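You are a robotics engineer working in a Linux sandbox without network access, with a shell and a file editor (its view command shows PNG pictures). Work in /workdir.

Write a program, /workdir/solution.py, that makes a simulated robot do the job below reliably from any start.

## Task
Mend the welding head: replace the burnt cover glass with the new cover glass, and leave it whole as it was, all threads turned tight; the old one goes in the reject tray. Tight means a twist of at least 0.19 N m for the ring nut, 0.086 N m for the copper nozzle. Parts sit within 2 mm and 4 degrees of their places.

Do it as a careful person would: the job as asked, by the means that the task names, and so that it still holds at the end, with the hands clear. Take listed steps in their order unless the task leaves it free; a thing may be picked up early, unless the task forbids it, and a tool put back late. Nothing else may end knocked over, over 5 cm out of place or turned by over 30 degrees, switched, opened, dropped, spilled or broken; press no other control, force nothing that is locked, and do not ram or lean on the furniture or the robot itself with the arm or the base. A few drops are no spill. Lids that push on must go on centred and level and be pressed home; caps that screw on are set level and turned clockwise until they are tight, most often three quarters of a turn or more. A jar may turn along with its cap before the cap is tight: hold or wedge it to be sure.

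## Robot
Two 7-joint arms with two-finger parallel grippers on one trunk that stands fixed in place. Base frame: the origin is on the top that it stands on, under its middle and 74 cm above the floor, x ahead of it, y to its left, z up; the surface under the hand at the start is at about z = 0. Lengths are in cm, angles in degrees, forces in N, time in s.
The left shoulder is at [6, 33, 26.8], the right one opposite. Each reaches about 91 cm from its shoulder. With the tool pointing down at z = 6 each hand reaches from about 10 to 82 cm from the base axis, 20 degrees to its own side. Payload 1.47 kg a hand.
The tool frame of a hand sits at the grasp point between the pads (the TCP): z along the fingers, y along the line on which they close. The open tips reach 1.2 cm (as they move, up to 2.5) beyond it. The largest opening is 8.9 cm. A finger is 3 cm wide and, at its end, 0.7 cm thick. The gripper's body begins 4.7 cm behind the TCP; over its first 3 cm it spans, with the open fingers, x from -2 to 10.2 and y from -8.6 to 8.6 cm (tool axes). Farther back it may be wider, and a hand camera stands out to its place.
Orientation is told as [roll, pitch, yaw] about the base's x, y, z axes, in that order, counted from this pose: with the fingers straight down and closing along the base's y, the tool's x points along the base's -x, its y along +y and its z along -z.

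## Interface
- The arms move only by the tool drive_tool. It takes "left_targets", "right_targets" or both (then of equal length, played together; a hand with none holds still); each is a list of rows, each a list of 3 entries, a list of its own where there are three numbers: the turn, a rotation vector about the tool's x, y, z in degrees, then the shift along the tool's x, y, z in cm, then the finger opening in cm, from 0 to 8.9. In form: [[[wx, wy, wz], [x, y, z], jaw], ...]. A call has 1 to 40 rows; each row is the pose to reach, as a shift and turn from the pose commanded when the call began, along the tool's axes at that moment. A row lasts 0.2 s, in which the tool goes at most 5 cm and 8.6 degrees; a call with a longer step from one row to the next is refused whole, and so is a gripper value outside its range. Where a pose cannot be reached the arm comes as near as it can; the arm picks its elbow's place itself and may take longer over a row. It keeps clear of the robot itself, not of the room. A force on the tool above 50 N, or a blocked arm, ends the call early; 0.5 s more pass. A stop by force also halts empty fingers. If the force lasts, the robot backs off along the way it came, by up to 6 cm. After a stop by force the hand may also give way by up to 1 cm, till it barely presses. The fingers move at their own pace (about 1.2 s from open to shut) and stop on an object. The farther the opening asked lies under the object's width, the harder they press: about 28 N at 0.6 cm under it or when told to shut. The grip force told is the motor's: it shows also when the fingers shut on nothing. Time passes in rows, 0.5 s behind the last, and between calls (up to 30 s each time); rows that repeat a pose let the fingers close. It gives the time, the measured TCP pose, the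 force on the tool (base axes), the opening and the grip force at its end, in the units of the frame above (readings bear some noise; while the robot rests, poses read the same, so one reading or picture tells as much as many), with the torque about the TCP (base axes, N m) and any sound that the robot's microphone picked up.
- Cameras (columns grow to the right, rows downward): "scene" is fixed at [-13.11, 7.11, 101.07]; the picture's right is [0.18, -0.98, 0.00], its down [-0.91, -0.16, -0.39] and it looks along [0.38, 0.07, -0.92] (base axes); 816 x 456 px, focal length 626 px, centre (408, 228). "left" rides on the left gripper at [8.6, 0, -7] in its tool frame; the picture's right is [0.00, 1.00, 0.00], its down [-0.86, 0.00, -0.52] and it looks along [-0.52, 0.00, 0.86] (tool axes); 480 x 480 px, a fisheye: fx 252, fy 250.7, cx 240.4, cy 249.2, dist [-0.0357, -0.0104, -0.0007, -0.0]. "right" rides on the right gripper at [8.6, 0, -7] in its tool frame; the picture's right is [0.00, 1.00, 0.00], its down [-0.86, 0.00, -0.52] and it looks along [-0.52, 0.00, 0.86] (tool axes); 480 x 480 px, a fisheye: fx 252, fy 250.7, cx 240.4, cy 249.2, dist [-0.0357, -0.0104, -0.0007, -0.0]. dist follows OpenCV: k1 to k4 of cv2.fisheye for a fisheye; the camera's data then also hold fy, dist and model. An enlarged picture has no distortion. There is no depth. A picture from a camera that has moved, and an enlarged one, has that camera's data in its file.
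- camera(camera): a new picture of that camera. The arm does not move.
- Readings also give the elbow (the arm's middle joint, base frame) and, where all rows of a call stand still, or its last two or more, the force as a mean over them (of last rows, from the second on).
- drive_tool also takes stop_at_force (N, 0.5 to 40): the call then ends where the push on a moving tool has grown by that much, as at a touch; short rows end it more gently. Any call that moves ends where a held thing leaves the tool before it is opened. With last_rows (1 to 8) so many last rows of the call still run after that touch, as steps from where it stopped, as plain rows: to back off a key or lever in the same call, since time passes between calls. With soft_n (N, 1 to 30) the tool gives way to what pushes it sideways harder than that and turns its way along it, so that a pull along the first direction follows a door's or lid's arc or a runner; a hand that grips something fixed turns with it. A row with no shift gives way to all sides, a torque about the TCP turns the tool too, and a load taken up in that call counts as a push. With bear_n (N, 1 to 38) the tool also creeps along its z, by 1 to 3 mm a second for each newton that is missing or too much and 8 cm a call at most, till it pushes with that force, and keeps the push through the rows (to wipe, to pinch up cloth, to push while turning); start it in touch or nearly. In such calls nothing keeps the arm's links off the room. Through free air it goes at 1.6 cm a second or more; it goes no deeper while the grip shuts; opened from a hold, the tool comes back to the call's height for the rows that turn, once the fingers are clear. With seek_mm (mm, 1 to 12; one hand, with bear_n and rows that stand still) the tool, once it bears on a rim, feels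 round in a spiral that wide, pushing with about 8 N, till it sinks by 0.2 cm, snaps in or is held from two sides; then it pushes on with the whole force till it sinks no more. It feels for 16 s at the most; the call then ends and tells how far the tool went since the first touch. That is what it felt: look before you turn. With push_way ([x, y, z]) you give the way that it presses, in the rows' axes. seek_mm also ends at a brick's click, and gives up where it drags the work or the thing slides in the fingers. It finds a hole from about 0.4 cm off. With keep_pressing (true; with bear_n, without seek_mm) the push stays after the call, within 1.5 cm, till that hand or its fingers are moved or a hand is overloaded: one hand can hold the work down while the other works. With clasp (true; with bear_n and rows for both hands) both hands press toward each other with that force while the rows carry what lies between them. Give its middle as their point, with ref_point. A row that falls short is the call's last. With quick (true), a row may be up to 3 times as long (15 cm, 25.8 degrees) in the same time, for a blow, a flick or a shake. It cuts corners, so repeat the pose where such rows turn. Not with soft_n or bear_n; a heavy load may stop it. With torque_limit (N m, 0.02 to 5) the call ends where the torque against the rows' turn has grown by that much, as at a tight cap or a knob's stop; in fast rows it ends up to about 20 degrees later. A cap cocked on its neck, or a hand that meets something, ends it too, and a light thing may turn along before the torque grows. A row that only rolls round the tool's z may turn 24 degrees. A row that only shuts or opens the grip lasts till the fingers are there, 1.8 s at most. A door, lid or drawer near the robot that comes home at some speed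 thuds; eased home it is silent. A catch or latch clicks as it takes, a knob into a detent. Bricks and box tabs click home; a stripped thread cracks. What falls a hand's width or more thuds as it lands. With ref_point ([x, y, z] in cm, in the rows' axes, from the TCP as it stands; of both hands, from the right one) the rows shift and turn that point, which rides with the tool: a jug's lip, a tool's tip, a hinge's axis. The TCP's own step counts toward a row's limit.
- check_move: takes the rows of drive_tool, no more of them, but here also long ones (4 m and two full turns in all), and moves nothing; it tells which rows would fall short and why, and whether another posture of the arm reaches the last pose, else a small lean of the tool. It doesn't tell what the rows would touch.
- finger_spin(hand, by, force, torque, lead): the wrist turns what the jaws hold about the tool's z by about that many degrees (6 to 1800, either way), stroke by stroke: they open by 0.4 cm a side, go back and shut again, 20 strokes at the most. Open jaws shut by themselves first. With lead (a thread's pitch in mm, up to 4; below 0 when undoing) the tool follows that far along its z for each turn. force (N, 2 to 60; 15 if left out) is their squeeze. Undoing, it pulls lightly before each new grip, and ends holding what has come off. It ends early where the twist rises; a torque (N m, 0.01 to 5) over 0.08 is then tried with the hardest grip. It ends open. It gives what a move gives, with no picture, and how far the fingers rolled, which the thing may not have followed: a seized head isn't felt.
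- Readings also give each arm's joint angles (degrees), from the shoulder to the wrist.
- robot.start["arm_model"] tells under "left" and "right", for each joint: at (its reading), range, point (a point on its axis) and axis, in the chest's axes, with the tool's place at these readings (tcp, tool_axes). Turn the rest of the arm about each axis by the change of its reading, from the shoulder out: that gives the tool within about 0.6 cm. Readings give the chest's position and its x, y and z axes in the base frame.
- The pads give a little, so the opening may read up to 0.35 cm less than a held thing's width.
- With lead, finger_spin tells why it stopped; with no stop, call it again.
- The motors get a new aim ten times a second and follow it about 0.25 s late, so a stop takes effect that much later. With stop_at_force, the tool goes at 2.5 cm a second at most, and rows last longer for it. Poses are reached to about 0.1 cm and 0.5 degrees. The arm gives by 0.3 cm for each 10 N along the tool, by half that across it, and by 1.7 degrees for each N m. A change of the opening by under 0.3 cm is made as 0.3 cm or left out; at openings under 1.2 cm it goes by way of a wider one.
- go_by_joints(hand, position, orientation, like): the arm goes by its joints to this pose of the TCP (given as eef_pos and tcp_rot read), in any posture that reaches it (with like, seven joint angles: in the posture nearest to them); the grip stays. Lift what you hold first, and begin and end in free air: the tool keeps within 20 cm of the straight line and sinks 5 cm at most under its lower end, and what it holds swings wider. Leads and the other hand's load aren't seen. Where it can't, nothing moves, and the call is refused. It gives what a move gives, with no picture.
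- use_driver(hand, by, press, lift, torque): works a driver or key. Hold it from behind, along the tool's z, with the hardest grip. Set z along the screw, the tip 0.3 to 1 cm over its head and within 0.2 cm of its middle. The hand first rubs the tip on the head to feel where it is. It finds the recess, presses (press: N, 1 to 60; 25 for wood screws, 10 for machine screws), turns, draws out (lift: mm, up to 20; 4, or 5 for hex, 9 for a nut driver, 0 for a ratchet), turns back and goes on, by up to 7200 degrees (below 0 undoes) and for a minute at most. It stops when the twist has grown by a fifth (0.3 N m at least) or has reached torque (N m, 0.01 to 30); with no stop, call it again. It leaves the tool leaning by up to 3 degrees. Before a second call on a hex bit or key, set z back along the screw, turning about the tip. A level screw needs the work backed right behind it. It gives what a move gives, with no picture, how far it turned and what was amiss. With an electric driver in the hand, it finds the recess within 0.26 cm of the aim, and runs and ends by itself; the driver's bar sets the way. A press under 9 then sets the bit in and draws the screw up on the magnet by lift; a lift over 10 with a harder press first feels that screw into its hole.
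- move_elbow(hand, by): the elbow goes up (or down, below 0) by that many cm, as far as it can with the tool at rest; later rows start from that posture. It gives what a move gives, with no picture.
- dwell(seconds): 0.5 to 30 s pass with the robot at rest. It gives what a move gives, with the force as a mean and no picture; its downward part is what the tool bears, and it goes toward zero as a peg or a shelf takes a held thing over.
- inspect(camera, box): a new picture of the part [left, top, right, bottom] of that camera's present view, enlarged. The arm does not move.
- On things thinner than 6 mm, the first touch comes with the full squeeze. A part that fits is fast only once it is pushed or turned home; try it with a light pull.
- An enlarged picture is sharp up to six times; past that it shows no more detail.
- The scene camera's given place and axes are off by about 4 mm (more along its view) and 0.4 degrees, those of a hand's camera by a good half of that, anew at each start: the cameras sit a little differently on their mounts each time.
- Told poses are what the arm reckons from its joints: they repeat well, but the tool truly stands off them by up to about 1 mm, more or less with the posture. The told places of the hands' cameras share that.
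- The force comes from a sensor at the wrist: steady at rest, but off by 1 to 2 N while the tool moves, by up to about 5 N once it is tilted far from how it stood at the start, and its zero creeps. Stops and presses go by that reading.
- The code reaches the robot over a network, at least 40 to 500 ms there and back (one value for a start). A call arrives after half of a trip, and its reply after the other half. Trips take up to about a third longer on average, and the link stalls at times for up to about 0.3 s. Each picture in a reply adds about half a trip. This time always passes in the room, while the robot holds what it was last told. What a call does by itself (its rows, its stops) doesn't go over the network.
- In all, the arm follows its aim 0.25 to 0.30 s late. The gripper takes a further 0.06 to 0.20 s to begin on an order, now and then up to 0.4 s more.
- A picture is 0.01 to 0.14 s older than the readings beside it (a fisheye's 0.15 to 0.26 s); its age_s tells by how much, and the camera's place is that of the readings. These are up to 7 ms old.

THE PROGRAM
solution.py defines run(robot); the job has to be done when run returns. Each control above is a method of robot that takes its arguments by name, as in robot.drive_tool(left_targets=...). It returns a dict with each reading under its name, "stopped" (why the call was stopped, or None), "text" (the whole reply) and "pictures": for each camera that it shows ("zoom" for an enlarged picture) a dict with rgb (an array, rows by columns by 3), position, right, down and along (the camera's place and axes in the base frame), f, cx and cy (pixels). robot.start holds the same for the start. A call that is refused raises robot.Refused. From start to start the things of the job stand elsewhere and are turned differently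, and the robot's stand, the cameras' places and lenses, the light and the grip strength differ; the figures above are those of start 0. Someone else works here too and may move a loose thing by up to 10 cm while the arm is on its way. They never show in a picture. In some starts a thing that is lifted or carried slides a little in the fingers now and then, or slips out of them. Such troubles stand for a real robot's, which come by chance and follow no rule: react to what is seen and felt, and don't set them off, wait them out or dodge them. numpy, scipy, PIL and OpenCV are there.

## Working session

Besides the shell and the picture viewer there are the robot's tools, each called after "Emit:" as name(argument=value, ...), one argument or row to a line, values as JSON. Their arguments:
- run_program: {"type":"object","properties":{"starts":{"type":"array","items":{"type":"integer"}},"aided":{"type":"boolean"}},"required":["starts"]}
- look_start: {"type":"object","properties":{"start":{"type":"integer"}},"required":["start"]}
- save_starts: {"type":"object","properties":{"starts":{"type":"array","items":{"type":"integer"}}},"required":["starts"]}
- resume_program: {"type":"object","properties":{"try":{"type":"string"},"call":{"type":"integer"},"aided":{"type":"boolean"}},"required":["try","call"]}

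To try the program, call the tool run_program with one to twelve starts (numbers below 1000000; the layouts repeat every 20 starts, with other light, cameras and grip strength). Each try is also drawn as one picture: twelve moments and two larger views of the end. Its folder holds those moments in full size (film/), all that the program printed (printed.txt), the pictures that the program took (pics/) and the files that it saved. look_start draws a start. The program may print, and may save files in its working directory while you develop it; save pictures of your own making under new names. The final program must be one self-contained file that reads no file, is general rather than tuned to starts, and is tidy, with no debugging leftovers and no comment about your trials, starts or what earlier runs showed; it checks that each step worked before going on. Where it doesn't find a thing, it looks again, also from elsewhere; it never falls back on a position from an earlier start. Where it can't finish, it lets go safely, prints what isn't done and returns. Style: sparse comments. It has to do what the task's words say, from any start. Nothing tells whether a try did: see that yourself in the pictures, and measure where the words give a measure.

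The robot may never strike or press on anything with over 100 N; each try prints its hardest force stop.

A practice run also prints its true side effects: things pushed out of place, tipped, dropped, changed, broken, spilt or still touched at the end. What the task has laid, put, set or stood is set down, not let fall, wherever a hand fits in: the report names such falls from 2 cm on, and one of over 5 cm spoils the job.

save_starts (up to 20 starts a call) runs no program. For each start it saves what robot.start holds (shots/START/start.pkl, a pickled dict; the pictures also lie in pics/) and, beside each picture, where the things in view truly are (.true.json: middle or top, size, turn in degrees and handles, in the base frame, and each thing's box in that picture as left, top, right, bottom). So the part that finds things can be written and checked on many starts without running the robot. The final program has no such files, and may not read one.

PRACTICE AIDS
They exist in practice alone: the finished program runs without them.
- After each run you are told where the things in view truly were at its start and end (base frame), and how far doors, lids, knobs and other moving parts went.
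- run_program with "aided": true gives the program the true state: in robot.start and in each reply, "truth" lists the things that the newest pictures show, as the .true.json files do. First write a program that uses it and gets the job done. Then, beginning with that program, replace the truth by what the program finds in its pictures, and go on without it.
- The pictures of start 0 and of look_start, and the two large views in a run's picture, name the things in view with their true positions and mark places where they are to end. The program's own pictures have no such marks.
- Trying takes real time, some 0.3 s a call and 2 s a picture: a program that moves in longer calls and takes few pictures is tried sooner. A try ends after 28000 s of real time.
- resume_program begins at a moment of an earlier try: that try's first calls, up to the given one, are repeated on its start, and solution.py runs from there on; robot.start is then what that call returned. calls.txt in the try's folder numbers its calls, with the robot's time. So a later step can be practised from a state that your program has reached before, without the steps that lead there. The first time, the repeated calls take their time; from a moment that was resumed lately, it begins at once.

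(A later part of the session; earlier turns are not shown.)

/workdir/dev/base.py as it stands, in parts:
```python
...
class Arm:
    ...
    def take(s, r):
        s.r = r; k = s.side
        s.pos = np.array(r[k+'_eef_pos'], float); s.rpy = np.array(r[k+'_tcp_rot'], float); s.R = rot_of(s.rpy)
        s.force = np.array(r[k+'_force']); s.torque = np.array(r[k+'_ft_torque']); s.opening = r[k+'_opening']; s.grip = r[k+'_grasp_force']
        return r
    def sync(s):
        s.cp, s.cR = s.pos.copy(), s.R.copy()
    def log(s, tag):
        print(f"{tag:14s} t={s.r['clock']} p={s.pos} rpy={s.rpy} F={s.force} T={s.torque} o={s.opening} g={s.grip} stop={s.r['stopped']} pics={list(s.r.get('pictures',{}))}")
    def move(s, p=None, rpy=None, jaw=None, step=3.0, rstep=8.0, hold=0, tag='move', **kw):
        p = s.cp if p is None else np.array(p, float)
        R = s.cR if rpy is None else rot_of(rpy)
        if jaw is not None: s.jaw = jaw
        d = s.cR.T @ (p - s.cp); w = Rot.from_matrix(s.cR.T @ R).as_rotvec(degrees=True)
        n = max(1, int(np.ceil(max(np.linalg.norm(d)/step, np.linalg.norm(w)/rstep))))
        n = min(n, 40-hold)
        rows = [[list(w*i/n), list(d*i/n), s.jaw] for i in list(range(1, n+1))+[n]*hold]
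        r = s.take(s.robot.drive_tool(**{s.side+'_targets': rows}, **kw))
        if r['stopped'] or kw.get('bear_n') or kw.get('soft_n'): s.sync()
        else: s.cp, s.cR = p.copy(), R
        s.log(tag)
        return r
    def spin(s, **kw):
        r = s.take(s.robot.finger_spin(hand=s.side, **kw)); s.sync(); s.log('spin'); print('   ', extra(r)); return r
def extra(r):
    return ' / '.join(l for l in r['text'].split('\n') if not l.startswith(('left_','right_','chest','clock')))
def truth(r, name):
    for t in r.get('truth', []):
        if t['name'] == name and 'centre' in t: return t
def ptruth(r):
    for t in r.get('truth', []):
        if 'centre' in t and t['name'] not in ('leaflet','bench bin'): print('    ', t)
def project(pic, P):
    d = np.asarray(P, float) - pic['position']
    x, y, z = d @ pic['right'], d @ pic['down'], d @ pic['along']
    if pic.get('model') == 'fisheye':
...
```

View /workdir/pics/a.png

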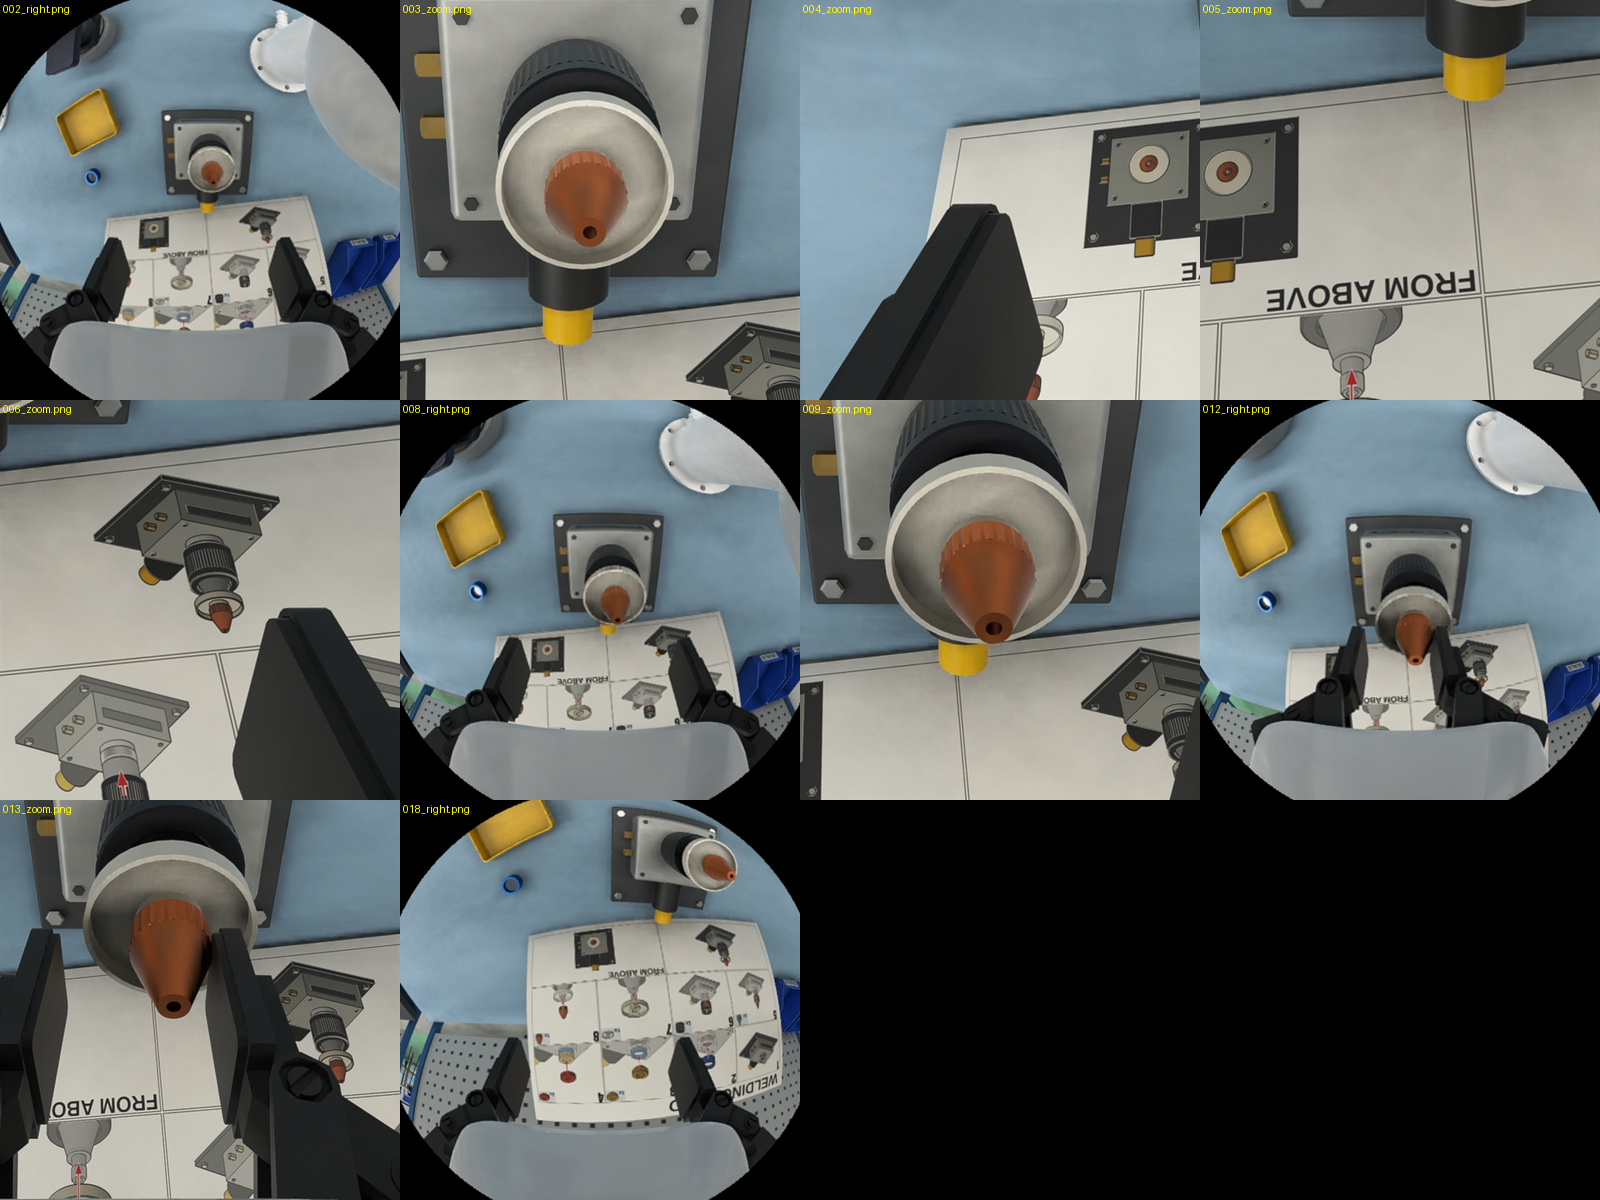

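View /workdir/runs/003_start0/film.png

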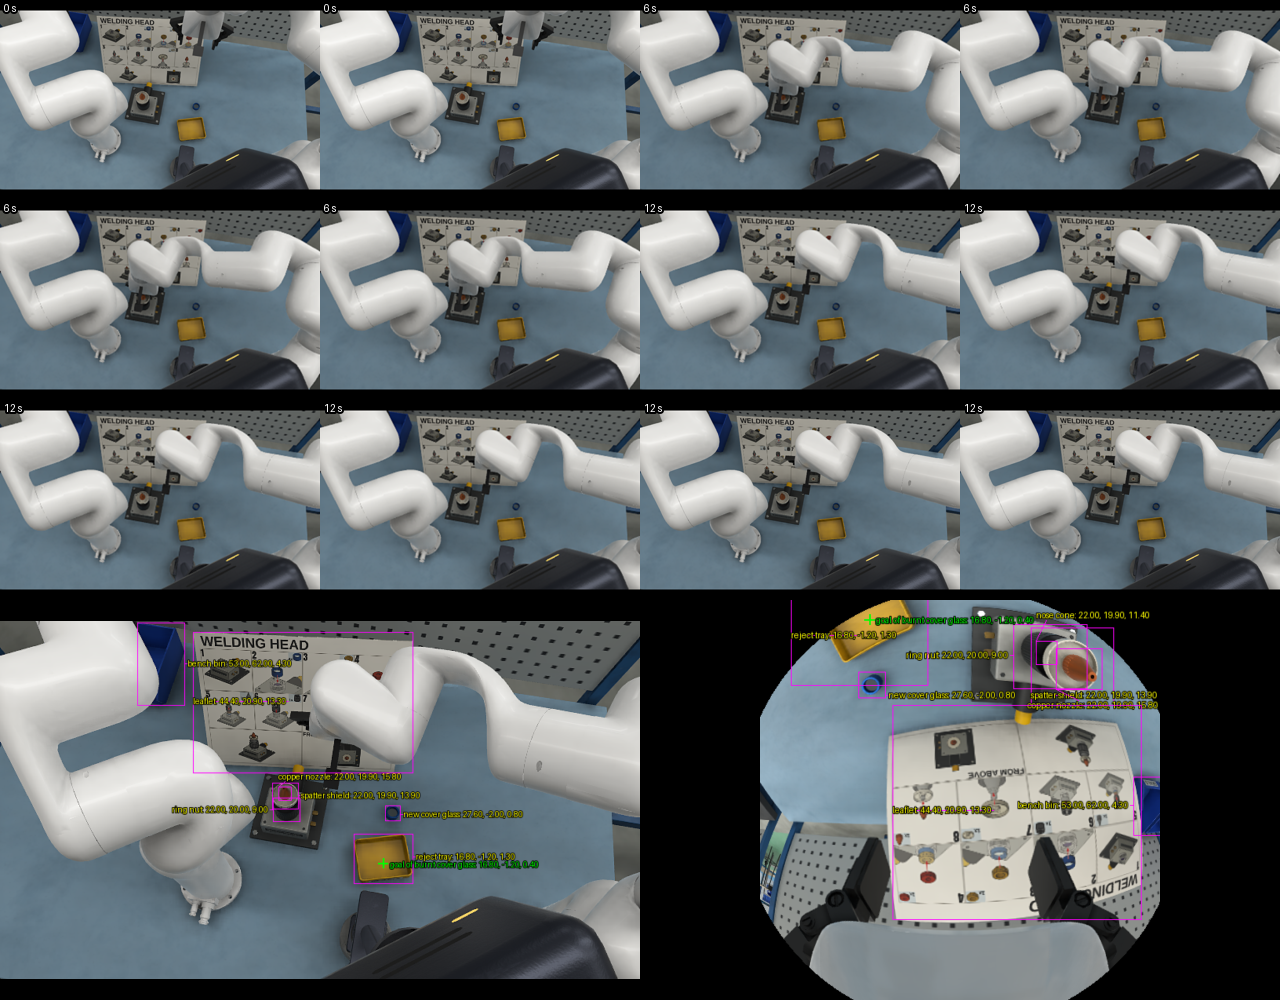

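```bash
cd /workdir; python3 - <<'EOF'
s=open('dev/base.py').read()
s=s.replace("if r['stopped'] or kw.get('bear_n') or kw.get('soft_n'): s.sync()","if r['stopped'] or kw.get('bear_n') or kw.get('soft_n') or 'out of reach' in r['text']: s.sync()")
s=s.replace("""        s.log(tag)
        return r""","""        s.log(tag)
        if extra(r): print('   ', extra(r))
        return r
    def goto(s, p, rpy=None, jaw=None, tol=0.025, **kw):
        p = np.array(p, float)
        r = s.move(p, rpy, jaw, **kw)
        for _ in range(3):
            e = p - s.pos
            if np.abs(e).max() < tol or r['stopped']: break
            r = s.move(s.cp + e, tag='fix')
        return r
    def rel(s, d, **kw):
        return s.move(s.cp + np.array(d, float), **kw)
    def shut(s, jaw, tag='jaw', **kw):
        return s.move(jaw=jaw, hold=2, tag=tag, **kw)""")
s=s.replace(" pics={list(s.r.get('pictures',{}))}","")
open('dev/base.py','w').write(s)
EOF
cat > dev/e2.py <<'EOF'
def run(robot):
    A = Arm(robot, 'right'); L = Arm(robot, 'left')
    H = np.array(truth(robot.start, 'copper nozzle')['centre'])
    r = L.move([10, 80, 42], [0,0,0]); print(r['left_joint angles'], r['left_elbow'])
    A.goto([28, -14, 20], [0,0,0])
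    for j in (8.9, 7, 6, 5, 4, 3, 2.2, 1.2, 0):
        A.goto([28,-14,3.2], jaw=j, hold=3)
        A.move([28,-14,0.5], step=0.15, stop_at_force=3, tag='touch')
        A.take(robot.dwell(seconds=0.5)); A.log('dwell')
    A.goto([28, -14, 26], jaw=4)
    A.goto([H[0], H[1], 26])
    A.goto([H[0], H[1], 17.05])
    pic = robot.camera(camera='right')['pictures']['right']
    A.shut(1.8)
    A.spin(by=-360, force=25, lead=-1.5)
    r = robot.camera(camera='right'); ptruth(r)
EOF
cat dev/base.py dev/e2.py > solution.py
```

```text
(no output)
```

Emit:
run_program(
  starts=[0],
  aided=true,
)

```text
start 0: the program ran to its end; ended at 145 s after 64 calls; force stops 0; side effects: none; picture: runs/004_start0/film.png
truly, at the start (base frame, cm): new cover glass middle [27.6, -2.0, 0.8], turned -42.0 degrees; nose cone middle [22.0, 20.0, 11.4], turned -90.0 degrees; spatter shield middle [22.0, 20.0, 13.9], turned -90.0 degrees; ring nut middle [22.0, 20.0, 9.0], turned -90.0 degrees; copper nozzle middle [22.0, 20.0, 15.8], turned -90.0 degrees; reject tray top [16.8, -1.2, 0.4], turned -73.0 degrees; leaflet middle [44.4, 20.9, 13.3], turned -82.0 degrees; bench bin middle [53.0, 62.0, 4.3], turned -90.0 degrees; reject tray middle [16.8, -1.2, 1.3], turned -73.0 degrees
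truly, at the end (base frame, cm): new cover glass middle [27.6, -2.0, 0.8], turned -42.0 degrees; nose cone middle [22.0, 20.0, 11.4], turned -90.0 degrees; spatter shield middle [22.0, 20.0, 13.9], turned -90.0 degrees; ring nut middle [22.0, 20.0, 9.0], turned -90.0 degrees; copper nozzle middle [22.0, 20.0, 15.8], turned -90.0 degrees; reject tray top [16.8, -1.2, 0.4], turned -73.0 degrees; leaflet middle [44.4, 20.9, 13.3], turned -82.0 degrees; reject tray middle [16.8, -1.2, 1.3], turned -73.0 degrees
  0.   0. ] F=[-0.1  0.1  0. ] T=[-0.01  0.01  0.  ] o=4.01 g=0.0 stop=None
    right joints allow a turn about the tool's z of: [360.0, -120.0]
fix            t=74.2 p=[ 28.05 -13.99  26.01] rpy=[-0.1  0.   0. ] F=[-0.1  0.   0. ] T=[-0.01  0.    0.  ] o=4.01 g=0.0 stop=None
    right joints allow a turn about the tool's z of: [360.0, -120.0]
move           t=77.2 p=[22.02 19.98 26.01] rpy=[-0.2  0.1  0.1] F=[-0.1  0.1  0. ] T=[-0.02 -0.01  0.02] o=4.01 g=0.0 stop=None
    right joints allow a turn about the tool's z of: [10.0, -70.0]
move           t=78.5 p=[22.04 20.02 17.15] rpy=[-0.1  0.1  0. ] F=[0.  0.1 0.4] T=[-0.01  0.02  0.  ] o=4.01 g=0.1 stop=None
    right joints allow a turn about the tool's z of: [20.0, -80.0]
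fix            t=79.3 p=[22.   20.   16.96] rpy=[-0.1  0.1  0.1] F=[-0.1  0.2  0.3] T=[-0.03  0.    0.  ] o=4.01 g=0.0 stop=None
    right joints allow a turn about the tool's z of: [20.0, -80.0]
fix            t=80.2 p=[22.02 19.98 17.11] rpy=[-0.1  0.1  0.1] F=[-0.2  0.1  0.2] T=[-0.02 -0.02  0.01] o=4.01 g=0.0 stop=None
    right joints allow a turn about the tool's z of: [20.0, -80.0]
fix            t=81.0 p=[22.01 19.99 17.  ] rpy=[-0.1  0.1  0.1] F=[-0.1  0.   0.2] T=[-0.02  0.01  0.01] o=4.01 g=0.0 stop=None
    right joints allow a turn about the tool's z of: [20.0, -80.0]
jaw            t=83.0 p=[22.01 19.99 16.99] rpy=[-0.1  0.1  0. ] F=[-0.1  0.   0.4] T=[-0.03  0.01  0.  ] o=2.2 g=18.7 stop=None
    right joints allow a turn about the tool's z of: [20.0, -80.0]
spin           t=145.2 p=[21.99 20.01 17.2 ] rpy=[ 0.   0.4 60. ] F=[0.2 0.  0. ] T=[0.   0.03 0.  ] o=3.4 g=0.1 stop=None
    fingers rolled: -360.0 / strokes: 6
     {'name': 'new cover glass', 'centre': [27.6, -2.0, 0.8], 'size': [3.0, 3.0, 1.6], 'yaw': -42.0, 'tilt': 0, 'foot_top_z': [0.0, 1.6]}
     {'name': 'nose cone', 'centre': [22.0, 20.0, 11.4], 'size': [4.2, 4.2, 7.5], 'yaw': -90.0, 'tilt': 0, 'foot_top_z': [7.7, 15.2]}
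     {'name': 'spatter shield', 'centre': [22.0, 20.0, 13.9], 'size': [5.0, 5.0, 0.9], 'yaw': -90.0, 'tilt': 0, 'foot_top_z': [13.5, 14.4]}
     {'name': 'ring nut', 'centre': [22.0, 20.0, 9.0], 'size': [5.2, 5.2, 4.5], 'yaw': -90.0, 'tilt': 0, 'foot_top_z': [6.8, 11.3]}
     {'name': 'copper nozzle', 'centre': [22.0, 20.0, 15.8], 'size': [2.2, 2.2, 3.0], 'yaw': -90.0, 'tilt': 0, 'foot_top_z': [14.3, 17.3]}
     {'name': 'reject tray', 'centre': [16.8, -1.2, 1.3], 'size': [11.0, 9.0, 2.5], 'yaw': -73.0, 'tilt': 0, 'foot_top_z': [0.0, 2.5]}
```

```bash
cd /workdir; grep -v "joints allow" runs/004_start0/printed.txt | cut -c1-190 | head -75; tail -8 runs/004_start0/calls.txt
```

```text
move           t=3.4 p=[ 9.94 80.01 42.03] rpy=[0.  0.  0.1] F=[ 0.1  0.  -0.1] T=[0.   0.01 0.01] o=8.87 g=0.1 stop=None
[-70.4, 1.8, -15.2, 83.1, 0.5, 95.1, 94.5] [6.71, 39.09, 55.9]
move           t=6.0 p=[ 27.97 -14.02  19.98] rpy=[0.  0.  0.1] F=[-0.1 -0.2  0. ] T=[ 0.02 -0.01  0.  ] o=8.87 g=0.0 stop=None
fix            t=6.8 p=[ 27.95 -14.03  20.01] rpy=[-0.1  0.   0.1] F=[ 0.  -0.1  0.1] T=[ 0.01  0.02 -0.01] o=8.87 g=0.2 stop=None
fix            t=7.7 p=[ 28.04 -13.91  19.98] rpy=[-0.1  0.   0.1] F=[0.  0.  0.1] T=[ 0.01  0.   -0.01] o=8.87 g=0.0 stop=None
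fix            t=8.5 p=[ 28.06 -14.01  19.98] rpy=[-0.1  0.   0.1] F=[-0.2 -0.1  0. ] T=[ 0.   -0.01 -0.01] o=8.87 g=0.1 stop=None
move           t=10.9 p=[ 27.97 -14.01   3.17] rpy=[-0.1  0.   0.1] F=[ 0.1 -0.1  0.2] T=[0.03 0.03 0.  ] o=8.87 g=0.0 stop=None
fix            t=11.8 p=[ 27.98 -14.01   3.18] rpy=[-0.1  0.   0.1] F=[ 0.1 -0.1  0.3] T=[0.02 0.03 0.  ] o=8.87 g=0.2 stop=None
touch          t=15.6 p=[ 27.97 -14.01   1.21] rpy=[-0.1  0.   0.1] F=[0.1 0.  0.4] T=[ 0.02  0.02 -0.01] o=8.87 g=0.1 stop=stopped in row 16 (right hand): the force on the tool changed by a
dwell          t=16.6 p=[ 27.97 -14.02   1.21] rpy=[-0.1  0.   0.1] F=[ 0.1 -0.1  0.2] T=[0.01 0.02 0.01] o=8.87 g=0.2 stop=None
move           t=18.1 p=[ 28.03 -14.02   3.13] rpy=[-0.1  0.1  0.1] F=[0.2 0.  0.1] T=[ 0.    0.04 -0.01] o=6.99 g=0.1 stop=None
fix            t=18.9 p=[ 28.   -13.92   3.25] rpy=[-0.1  0.1  0.1] F=[ 0.1 -0.1  0. ] T=[0.02 0.03 0.  ] o=6.99 g=0.1 stop=None
fix            t=19.7 p=[ 28.02 -14.02   3.24] rpy=[-0.1  0.1  0.1] F=[0.2 0.1 0. ] T=[ 0.    0.05 -0.01] o=6.99 g=0.0 stop=None
fix            t=20.6 p=[ 27.92 -14.05   3.13] rpy=[-0.1  0.1  0.1] F=[0.1 0.  0.1] T=[ 0.    0.03 -0.01] o=6.99 g=0.1 stop=None
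touch          t=23.4 p=[ 28.01 -13.99   1.87] rpy=[-0.1  0.1  0.1] F=[-0.1 -0.5  1.3] T=[ 0.02 -0.01  0.  ] o=6.99 g=0.1 stop=stopped in row 11 (right hand): the force on the tool changed b
dwell          t=24.5 p=[ 28.01 -13.99   1.87] rpy=[-0.1  0.1  0.1] F=[0.1 0.  0.6] T=[0.01 0.   0.  ] o=6.99 g=0.3 stop=None
move           t=25.9 p=[ 27.98 -14.01   3.22] rpy=[-0.1  0.1  0.1] F=[-0.1  0.1  0. ] T=[-0.01  0.01 -0.01] o=6.0 g=0.0 stop=None
touch          t=28.4 p=[ 27.99 -14.03   2.09] rpy=[-0.1  0.1  0.1] F=[0.  0.1 0.6] T=[ 0.   -0.01  0.01] o=6.0 g=0.0 stop=stopped in row 10 (right hand): the force on the tool changed by as
dwell          t=29.5 p=[ 27.98 -14.03   2.09] rpy=[-0.1  0.1  0.1] F=[ 0.1 -0.1  0.4] T=[0.03 0.   0.  ] o=6.0 g=0.5 stop=None
move           t=30.9 p=[ 28.   -14.03   3.19] rpy=[-0.1  0.1  0.1] F=[0. 0. 0.] T=[ 0.01  0.01 -0.01] o=5.0 g=0.1 stop=None
fix            t=31.8 p=[ 28.   -14.03   3.19] rpy=[-0.1  0.1  0.1] F=[-0.1  0.1  0. ] T=[ 0.    0.   -0.01] o=5.0 g=0.1 stop=None
fix            t=32.6 p=[ 27.98 -13.91   3.18] rpy=[-0.1  0.1  0.1] F=[0.1 0.  0. ] T=[ 0.    0.02 -0.01] o=5.0 g=0.1 stop=None
fix            t=33.5 p=[ 27.99 -14.02   3.27] rpy=[0.  0.  0.1] F=[ 0.1 -0.1  0. ] T=[ 0.02  0.03 -0.01] o=5.0 g=0.0 stop=None
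touch          t=35.8 p=[ 27.99 -14.02   2.27] rpy=[-0.1  0.1  0.1] F=[-0.2  0.   1. ] T=[-0.02 -0.01  0.  ] o=5.0 g=0.0 stop=stopped in row 9 (right hand): the force on the tool changed by 
dwell          t=36.9 p=[ 27.99 -14.03   2.27] rpy=[-0.1  0.1  0.1] F=[-0.1  0.   0.5] T=[-0.01 -0.01 -0.01] o=5.0 g=0.1 stop=None
move           t=38.3 p=[ 27.98 -14.02   3.18] rpy=[-0.1  0.1  0.1] F=[-0.1 -0.1  0. ] T=[ 0.01 -0.01  0.  ] o=4.01 g=0.1 stop=None
touch          t=40.5 p=[ 27.95 -14.02   2.39] rpy=[-0.1  0.1  0.1] F=[0.1 0.  0.7] T=[0.03 0.   0.01] o=4.01 g=0.1 stop=stopped in row 8 (right hand): the force on the tool changed by as mu
dwell          t=41.5 p=[ 27.95 -14.02   2.39] rpy=[-0.1  0.1  0.1] F=[-0.1 -0.1  0.3] T=[0.02 0.01 0.  ] o=4.01 g=0.1 stop=None
move           t=43.0 p=[ 28.05 -13.99   3.2 ] rpy=[-0.1  0.1  0.1] F=[ 0.   0.  -0.1] T=[0.   0.02 0.  ] o=3.0 g=0.1 stop=None
fix            t=43.8 p=[ 28.04 -14.     3.19] rpy=[-0.1  0.1  0.1] F=[ 0.   0.  -0.2] T=[-0.01  0.02  0.  ] o=3.0 g=0.0 stop=None
fix            t=44.6 p=[ 27.94 -14.01   3.2 ] rpy=[-0.1  0.1  0.1] F=[0.2 0.1 0. ] T=[-0.01  0.04  0.  ] o=3.0 g=0.0 stop=None
fix            t=45.5 p=[ 28.05 -14.01   3.17] rpy=[-0.1  0.1  0.1] F=[0.  0.1 0. ] T=[-0.02  0.01  0.  ] o=3.0 g=0.1 stop=None
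touch          t=47.5 p=[ 28.06 -13.97   2.47] rpy=[-0.1  0.1  0.1] F=[ 0.  -0.2  0.4] T=[0.01 0.02 0.01] o=3.0 g=0.1 stop=stopped in row 7 (right hand): the force on the tool changed by as 
dwell          t=48.5 p=[ 28.06 -13.97   2.47] rpy=[-0.1  0.1  0.1] F=[0.  0.  0.3] T=[-0.01  0.01  0.01] o=3.0 g=0.1 stop=None
move           t=50.0 p=[ 27.96 -14.04   3.2 ] rpy=[-0.1  0.1  0.1] F=[ 0.  -0.1  0. ] T=[0.   0.02 0.  ] o=2.2 g=0.0 stop=None
fix            t=50.8 p=[ 28.04 -13.99   3.2 ] rpy=[-0.1  0.1  0.1] F=[-0.1 -0.1 -0.1] T=[ 0.01 -0.01  0.  ] o=2.2 g=0.1 stop=None
fix            t=51.6 p=[ 28.04 -13.98   3.2 ] rpy=[-0.1  0.1  0.1] F=[ 0.  -0.1  0. ] T=[0.01 0.01 0.  ] o=2.2 g=0.0 stop=None
fix            t=52.5 p=[ 27.97 -14.02   3.2 ] rpy=[-0.1  0.1  0.1] F=[-0.1  0.1  0. ] T=[-0.01  0.    0.  ] o=2.2 g=0.0 stop=None
touch          t=54.5 p=[ 27.95 -14.04   2.52] rpy=[-0.1  0.1  0.1] F=[0.  0.1 0. ] T=[-0.01 -0.01  0.01] o=2.2 g=0.0 stop=stopped in row 7 (right hand): the force on the tool changed by as 
dwell          t=55.5 p=[ 27.95 -14.03   2.52] rpy=[-0.1  0.1  0.1] F=[-0.1  0.1  0. ] T=[-0.02  0.    0.01] o=2.2 g=0.1 stop=None
move           t=57.0 p=[ 28.03 -13.91   3.13] rpy=[-0.1  0.1  0.1] F=[-0.1  0.1 -0.1] T=[-0.01 -0.01  0.  ] o=1.2 g=0.0 stop=None
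fix            t=57.8 p=[ 27.94 -14.02   3.25] rpy=[-0.1  0.1  0.1] F=[-0.1  0.1  0. ] T=[-0.01  0.    0.  ] o=1.2 g=0.0 stop=None
fix            t=58.6 p=[ 28.05 -14.04   3.24] rpy=[-0.1  0.1  0.1] F=[0. 0. 0.] T=[ 0.    0.   -0.01] o=1.2 g=0.0 stop=None
fix            t=59.5 p=[ 27.95 -14.04   3.12] rpy=[-0.1  0.1  0.1] F=[-0.1  0.1 -0.1] T=[-0.03  0.    0.  ] o=1.2 g=0.1 stop=None
touch          t=61.3 p=[ 28.   -14.02   2.52] rpy=[-0.1  0.1  0.1] F=[0.  0.1 0.2] T=[ 0.   -0.01  0.  ] o=1.2 g=0.1 stop=stopped in row 6 (right hand): the force on the tool changed by as 
dwell          t=62.4 p=[ 27.99 -14.02   2.52] rpy=[-0.1  0.1  0.1] F=[-0.1  0.1  0. ] T=[-0.01 -0.01  0.  ] o=1.2 g=0.0 stop=None
move           t=63.9 p=[ 27.97 -13.9    3.14] rpy=[-0.1  0.1  0.1] F=[-0.1  0.1  0. ] T=[-0.01  0.    0.  ] o=0.0 g=22.1 stop=None
fix            t=64.8 p=[ 28.   -14.03   3.24] rpy=[-0.1  0.1  0.1] F=[-0.1  0.   0. ] T=[0.01 0.   0.  ] o=0.0 g=22.6 stop=None
fix            t=65.6 p=[ 27.99 -14.03   3.24] rpy=[-0.1  0.1  0.1] F=[-0.1  0.  -0.1] T=[0.01 0.   0.  ] o=0.0 g=22.9 stop=None
fix            t=66.4 p=[ 27.98 -14.02   3.12] rpy=[-0.1  0.1  0.1] F=[0.1 0.1 0.1] T=[-0.03  0.03 -0.01] o=0.0 g=22.2 stop=None
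touch          t=68.4 p=[ 28.04 -14.03   2.43] rpy=[-0.1  0.1  0.1] F=[0.  0.2 0.6] T=[0. 0. 0.] o=0.0 g=22.6 stop=stopped in row 7 (right hand): the force on the tool changed by as much as 
dwell          t=69.5 p=[ 28.04 -14.04   2.43] rpy=[-0.1  0.1  0.1] F=[0.  0.2 0.5] T=[ 0.    0.01 -0.01] o=0.0 g=22.3 stop=None
move           t=71.7 p=[ 27.93 -14.01  26.02] rpy=[ 0.  -0.1  0.1] F=[0.  0.1 0.1] T=[-0.02  0.01  0.  ] o=4.01 g=0.1 stop=None
fix            t=72.5 p=[ 28.05 -13.99  26.01] rpy=[-0.1  0.   0. ] F=[0.  0.1 0.1] T=[-0.01  0.01  0.  ] o=4.01 g=0.0 stop=None
fix            t=73.4 p=[ 27.94 -14.    25.99] rpy=[-0.1  0.   0. ] F=[-0.1  0.1  0. ] T=[-0.01  0.01  0.  ] o=4.01 g=0.0 stop=None
fix            t=74.2 p=[ 28.05 -13.99  26.01] rpy=[-0.1  0.   0. ] F=[-0.1  0.   0. ] T=[-0.01  0.    0.  ] o=4.01 g=0.0 stop=None
move           t=77.2 p=[22.02 19.98 26.01] rpy=[-0.2  0.1  0.1] F=[-0.1  0.1  0. ] T=[-0.02 -0.01  0.02] o=4.01 g=0.0 stop=None
move           t=78.5 p=[22.04 20.02 17.15] rpy=[-0.1  0.1  0. ] F=[0.  0.1 0.4] T=[-0.01  0.02  0.  ] o=4.01 g=0.1 stop=None
fix            t=79.3 p=[22.   20.   16.96] rpy=[-0.1  0.1  0.1] F=[-0.1  0.2  0.3] T=[-0.03  0.    0.  ] o=4.01 g=0.0 stop=None
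fix            t=80.2 p=[22.02 19.98 17.11] rpy=[-0.1  0.1  0.1] F=[-0.2  0.1  0.2] T=[-0.02 -0.02  0.01] o=4.01 g=0.0 stop=None
fix            t=81.0 p=[22.01 19.99 17.  ] rpy=[-0.1  0.1  0.1] F=[-0.1  0.   0.2] T=[-0.02  0.01  0.01] o=4.01 g=0.0 stop=None
jaw            t=83.0 p=[22.01 19.99 16.99] rpy=[-0.1  0.1  0. ] F=[-0.1  0.   0.4] T=[-0.03  0.01  0.  ] o=2.2 g=18.7 stop=None
spin           t=145.2 p=[21.99 20.01 17.2 ] rpy=[ 0.   0.4 60. ] F=[0.2 0.  0. ] T=[0.   0.03 0.  ] o=3.4 g=0.1 stop=None
    fingers rolled: -360.0 / strokes: 6
     {'name': 'new cover glass', 'centre': [27.6, -2.0, 0.8], 'size': [3.0, 3.0, 1.6], 'yaw': -42.0, 'tilt': 0, 'foot_top_z': [0.0, 1.6]}
     {'name': 'nose cone', 'centre': [22.0, 20.0, 11.4], 'size': [4.2, 4.2, 7.5], 'yaw': -90.0, 'tilt': 0, 'foot_top_z': [7.7, 15.2]}
     {'name': 'spatter shield', 'centre': [22.0, 20.0, 13.9], 'size': [5.0, 5.0, 0.9], 'yaw': -90.0, 'tilt': 0, 'foot_top_z': [13.5, 14.4]}
     {'name': 'ring nut', 'centre': [22.0, 20.0, 9.0], 'size': [5.2, 5.2, 4.5], 'yaw': -90.0, 'tilt': 0, 'foot_top_z': [6.8, 11.3]}
     {'name': 'copper nozzle', 'centre': [22.0, 20.0, 15.8], 'size': [2.2, 2.2, 3.0], 'yaw': -90.0, 'tilt': 0, 'foot_top_z': [14.3, 17.3]}
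     {'name': 'reject tray', 'centre': [16.8, -1.2, 1.3], 'size': [11.0, 9.0, 2.5], 'yaw': -73.0, 'tilt': 0, 'foot_top_z': [0.0, 2.5]}
57 78.5 s drive_tool
58 79.3 s drive_tool
59 80.2 s drive_tool
60 81.0 s drive_tool
61 81.1 s camera
62 83.0 s drive_tool
63 145.2 s finger_spin
64 145.2 s camera
```

View /workdir/runs/004_start0/film.png

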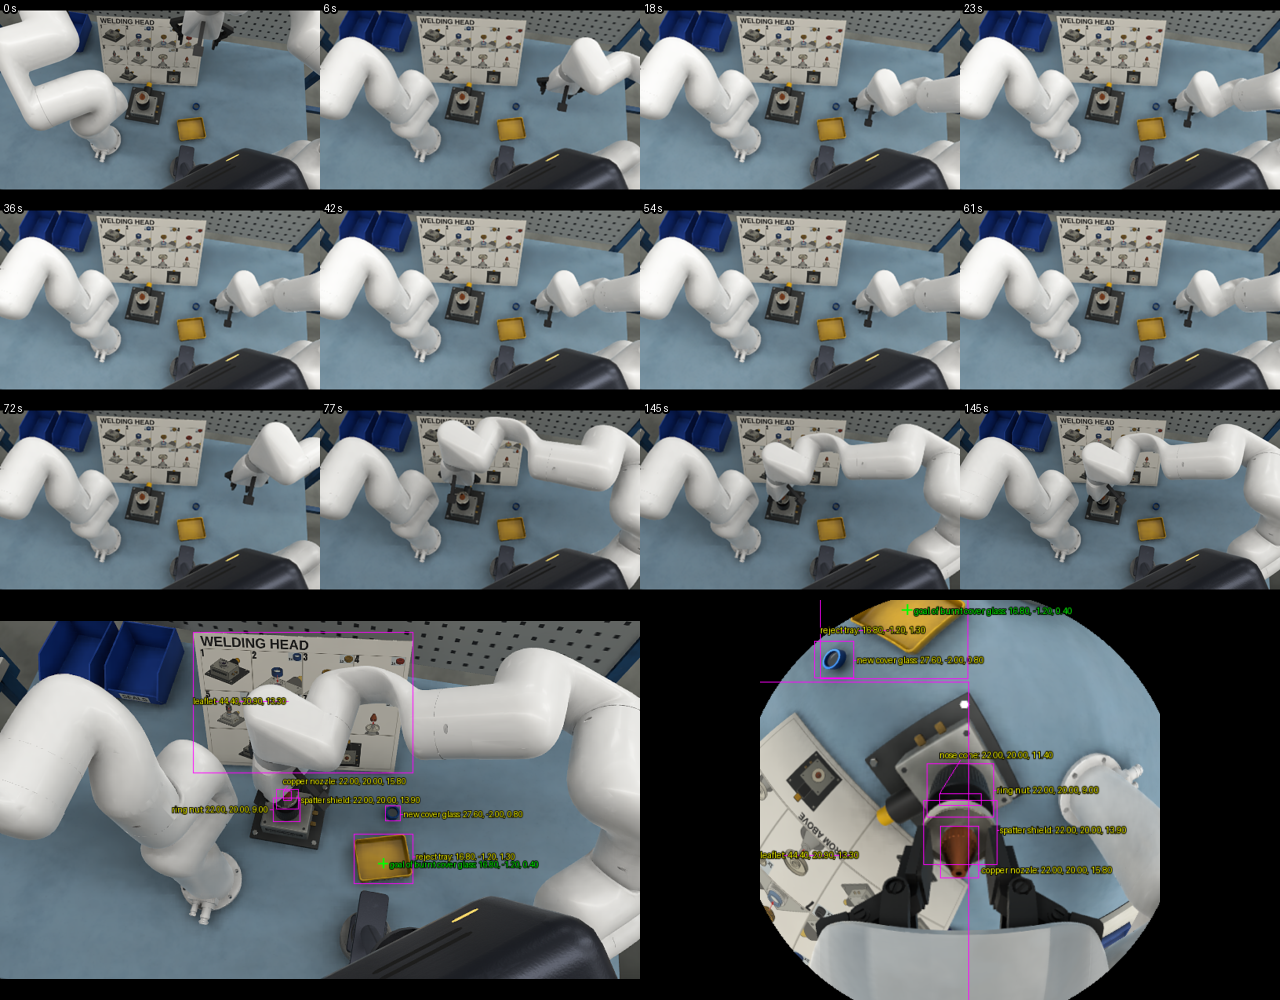

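```bash
cd /workdir; python3 - <<'EOF'
s=open('dev/base.py').read()
s=s.replace("if not l.startswith(('left_','right_','chest','clock')))","if not l.startswith(('left_','right_','chest','clock')) and 'joints allow' not in l)")
s+='''
def tt(robot, *names):
    r = robot.camera(camera='right')
    for t in r.get('truth', []):
        if 'centre' in t and (t['name'] not in ('leaflet','bench bin','reject tray') if not names else any(n in t['name'] for n in names)):
            print('      *', t['name'], t['centre'], t['size'], 'yaw', t['yaw'], 'tilt', t['tilt'], t['foot_top_z'])
    return r
'''
open('dev/base.py','w').write(s)
EOF
cat > dev/e3.py <<'EOF'
def run(robot):
    A = Arm(robot, 'right'); A.jaw = 1.5
    A.shut(1.5)
    for y in (3, 6, 10, 15, 30, 60):
        A.move(rpy=[0,0,y], rstep=4, hold=1)
        tt(robot, 'nozzle', 'cone')
    for k in range(8):
        A.shut(3.0)
        A.move(rpy=[0,0,-10], rstep=20)
        A.shut(1.5)
        A.move(rpy=[0,0,60], rstep=8)
        tt(robot, 'nozzle', 'cone')
        A.rel([0,0,0.15], tag='pull'); A.rel([0,0,-0.12], tag='back')
EOF
cat dev/base.py dev/e3.py > solution.py
```

```text
(no output)
```

Emit:
resume_program(
  try="004_start0",
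  call=62,
  aided=true,
)

```text
start 0: the program ran to its end; ended at 167 s after 69 calls; force stops 0; side effects: head nozzle is still touched; picture: runs/005_start0/film.png
truly, at the start (base frame, cm): new cover glass middle [27.6, -2.0, 0.8], turned -42.0 degrees; nose cone middle [22.0, 20.0, 11.4], turned -90.0 degrees; spatter shield middle [22.0, 20.0, 13.9], turned -90.0 degrees; ring nut middle [22.0, 20.0, 9.0], turned -90.0 degrees; copper nozzle middle [22.0, 20.0, 15.8], turned -90.0 degrees; reject tray top [16.8, -1.2, 0.4], turned -73.0 degrees; leaflet middle [44.4, 20.9, 13.3], turned -82.0 degrees; bench bin middle [53.0, 62.0, 4.3], turned -90.0 degrees; reject tray middle [16.8, -1.2, 1.3], turned -73.0 degrees
truly, at the end (base frame, cm): new cover glass middle [27.6, -2.0, 0.8], turned -42.0 degrees; nose cone middle [22.0, 20.1, 11.5], turned 168.0 degrees; spatter shield middle [22.0, 20.1, 14.0], turned 168.0 degrees; ring nut middle [22.0, 20.0, 9.0], turned -90.0 degrees; copper nozzle middle [22.0, 20.1, 15.8], turned 168.0 degrees; reject tray top [16.8, -1.2, 0.4], turned -73.0 degrees; leaflet middle [44.4, 20.9, 13.3], turned -82.0 degrees; reject tray middle [16.8, -1.2, 1.3], turned -73.0 degrees
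 -10.1] F=[0.2 0.1 0.3] T=[-0.01  0.05  0.01] o=2.2 g=27.6 stop=None
move           t=146.5 p=[22.   20.03 17.21] rpy=[ 0.  -0.1 59.8] F=[ 0.8 -0.2  0.2] T=[-0.02  0.    0.  ] o=2.2 g=27.3 stop=None
      * nose cone [22.0, 20.0, 11.4] [4.2, 4.2, 7.5] yaw 31.0 tilt 0 [7.7, 15.2]
      * copper nozzle [22.0, 20.0, 15.8] [2.2, 2.2, 3.0] yaw 31.0 tilt 0 [14.3, 17.3]
pull           t=147.5 p=[21.98 20.01 17.23] rpy=[ 0.  -0.1 59.8] F=[ 0.2  0.1 -1.4] T=[-0.01  0.02  0.  ] o=2.2 g=27.0 stop=None
back           t=148.3 p=[21.99 20.03 17.22] rpy=[ 0.1 -0.2 59.8] F=[0.4 0.2 0.2] T=[0.   0.06 0.01] o=2.2 g=26.8 stop=None
jaw            t=149.9 p=[21.99 20.03 17.22] rpy=[ 0.1 -0.2 59.8] F=[0.3 0.  0.2] T=[-0.01  0.06  0.  ] o=3.0 g=0.1 stop=None
move           t=151.4 p=[22.07 20.01 17.25] rpy=[  0.   -0.1 -10.5] F=[0.3 0.1 0. ] T=[-0.01  0.05  0.  ] o=3.0 g=0.1 stop=None
jaw            t=153.2 p=[21.98 19.99 17.25] rpy=[ 0.  -0.1 -9.8] F=[0.3 0.  0.2] T=[0.   0.05 0.  ] o=2.17 g=27.4 stop=None
move           t=155.7 p=[22.02 20.   17.26] rpy=[-0.1 -0.2 59.9] F=[ 0.2 -0.1  0.2] T=[0.02 0.04 0.  ] o=2.17 g=26.8 stop=None
      * nose cone [22.1, 20.0, 11.5] [4.2, 4.2, 7.5] yaw 101.0 tilt 1 [7.7, 15.2]
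      * copper nozzle [22.1, 20.0, 15.8] [2.2, 2.2, 3.0] yaw 101.0 tilt 1 [14.3, 17.3]
pull           t=156.6 p=[22.01 19.99 17.27] rpy=[-0.1 -0.2 59.9] F=[ 0.1  0.1 -1.5] T=[0.02 0.05 0.  ] o=2.17 g=26.5 stop=None
back           t=157.4 p=[22.02 20.01 17.26] rpy=[-0.1 -0.2 59.9] F=[ 0.1 -0.2  0.1] T=[0.02 0.05 0.01] o=2.17 g=27.7 stop=None
jaw            t=158.9 p=[22.02 20.   17.26] rpy=[-0.1 -0.2 59.9] F=[0.1 0.  0.1] T=[-0.01  0.03  0.  ] o=2.96 g=0.0 stop=None
move           t=160.4 p=[22.   20.01 17.16] rpy=[  0.2   0.  -10.1] F=[ 0.4  0.  -0.1] T=[0.01 0.06 0.01] o=2.96 g=0.0 stop=None
jaw            t=162.2 p=[21.99 20.03 17.3 ] rpy=[  0.3   0.  -10.1] F=[ 0.1 -0.2  2.5] T=[-0.03  0.05 -0.01] o=2.17 g=26.8 stop=None
move           t=164.7 p=[21.99 20.01 17.29] rpy=[ 0.  -0.2 60.1] F=[ 0.  -0.5  2.2] T=[-0.02  0.03  0.  ] o=2.17 g=26.4 stop=None
      * nose cone [22.0, 20.0, 11.4] [4.2, 4.2, 7.5] yaw 168.0 tilt 0 [7.7, 15.2]
      * copper nozzle [22.0, 20.0, 15.8] [2.2, 2.2, 3.0] yaw 168.0 tilt 0 [14.3, 17.3]
pull           t=166.4 p=[21.99 19.96 17.35] rpy=[ 0.1 -0.1 60. ] F=[ 0.   0.1 -3.4] T=[0.03 0.05 0.  ] o=2.17 g=26.5 stop=None
back           t=167.3 p=[21.98 20.07 17.32] rpy=[ 0.1 -0.2 60. ] F=[ 0.1 -0.1 -1.7] T=[0.01 0.04 0.  ] o=2.17 g=27.0 stop=None
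```

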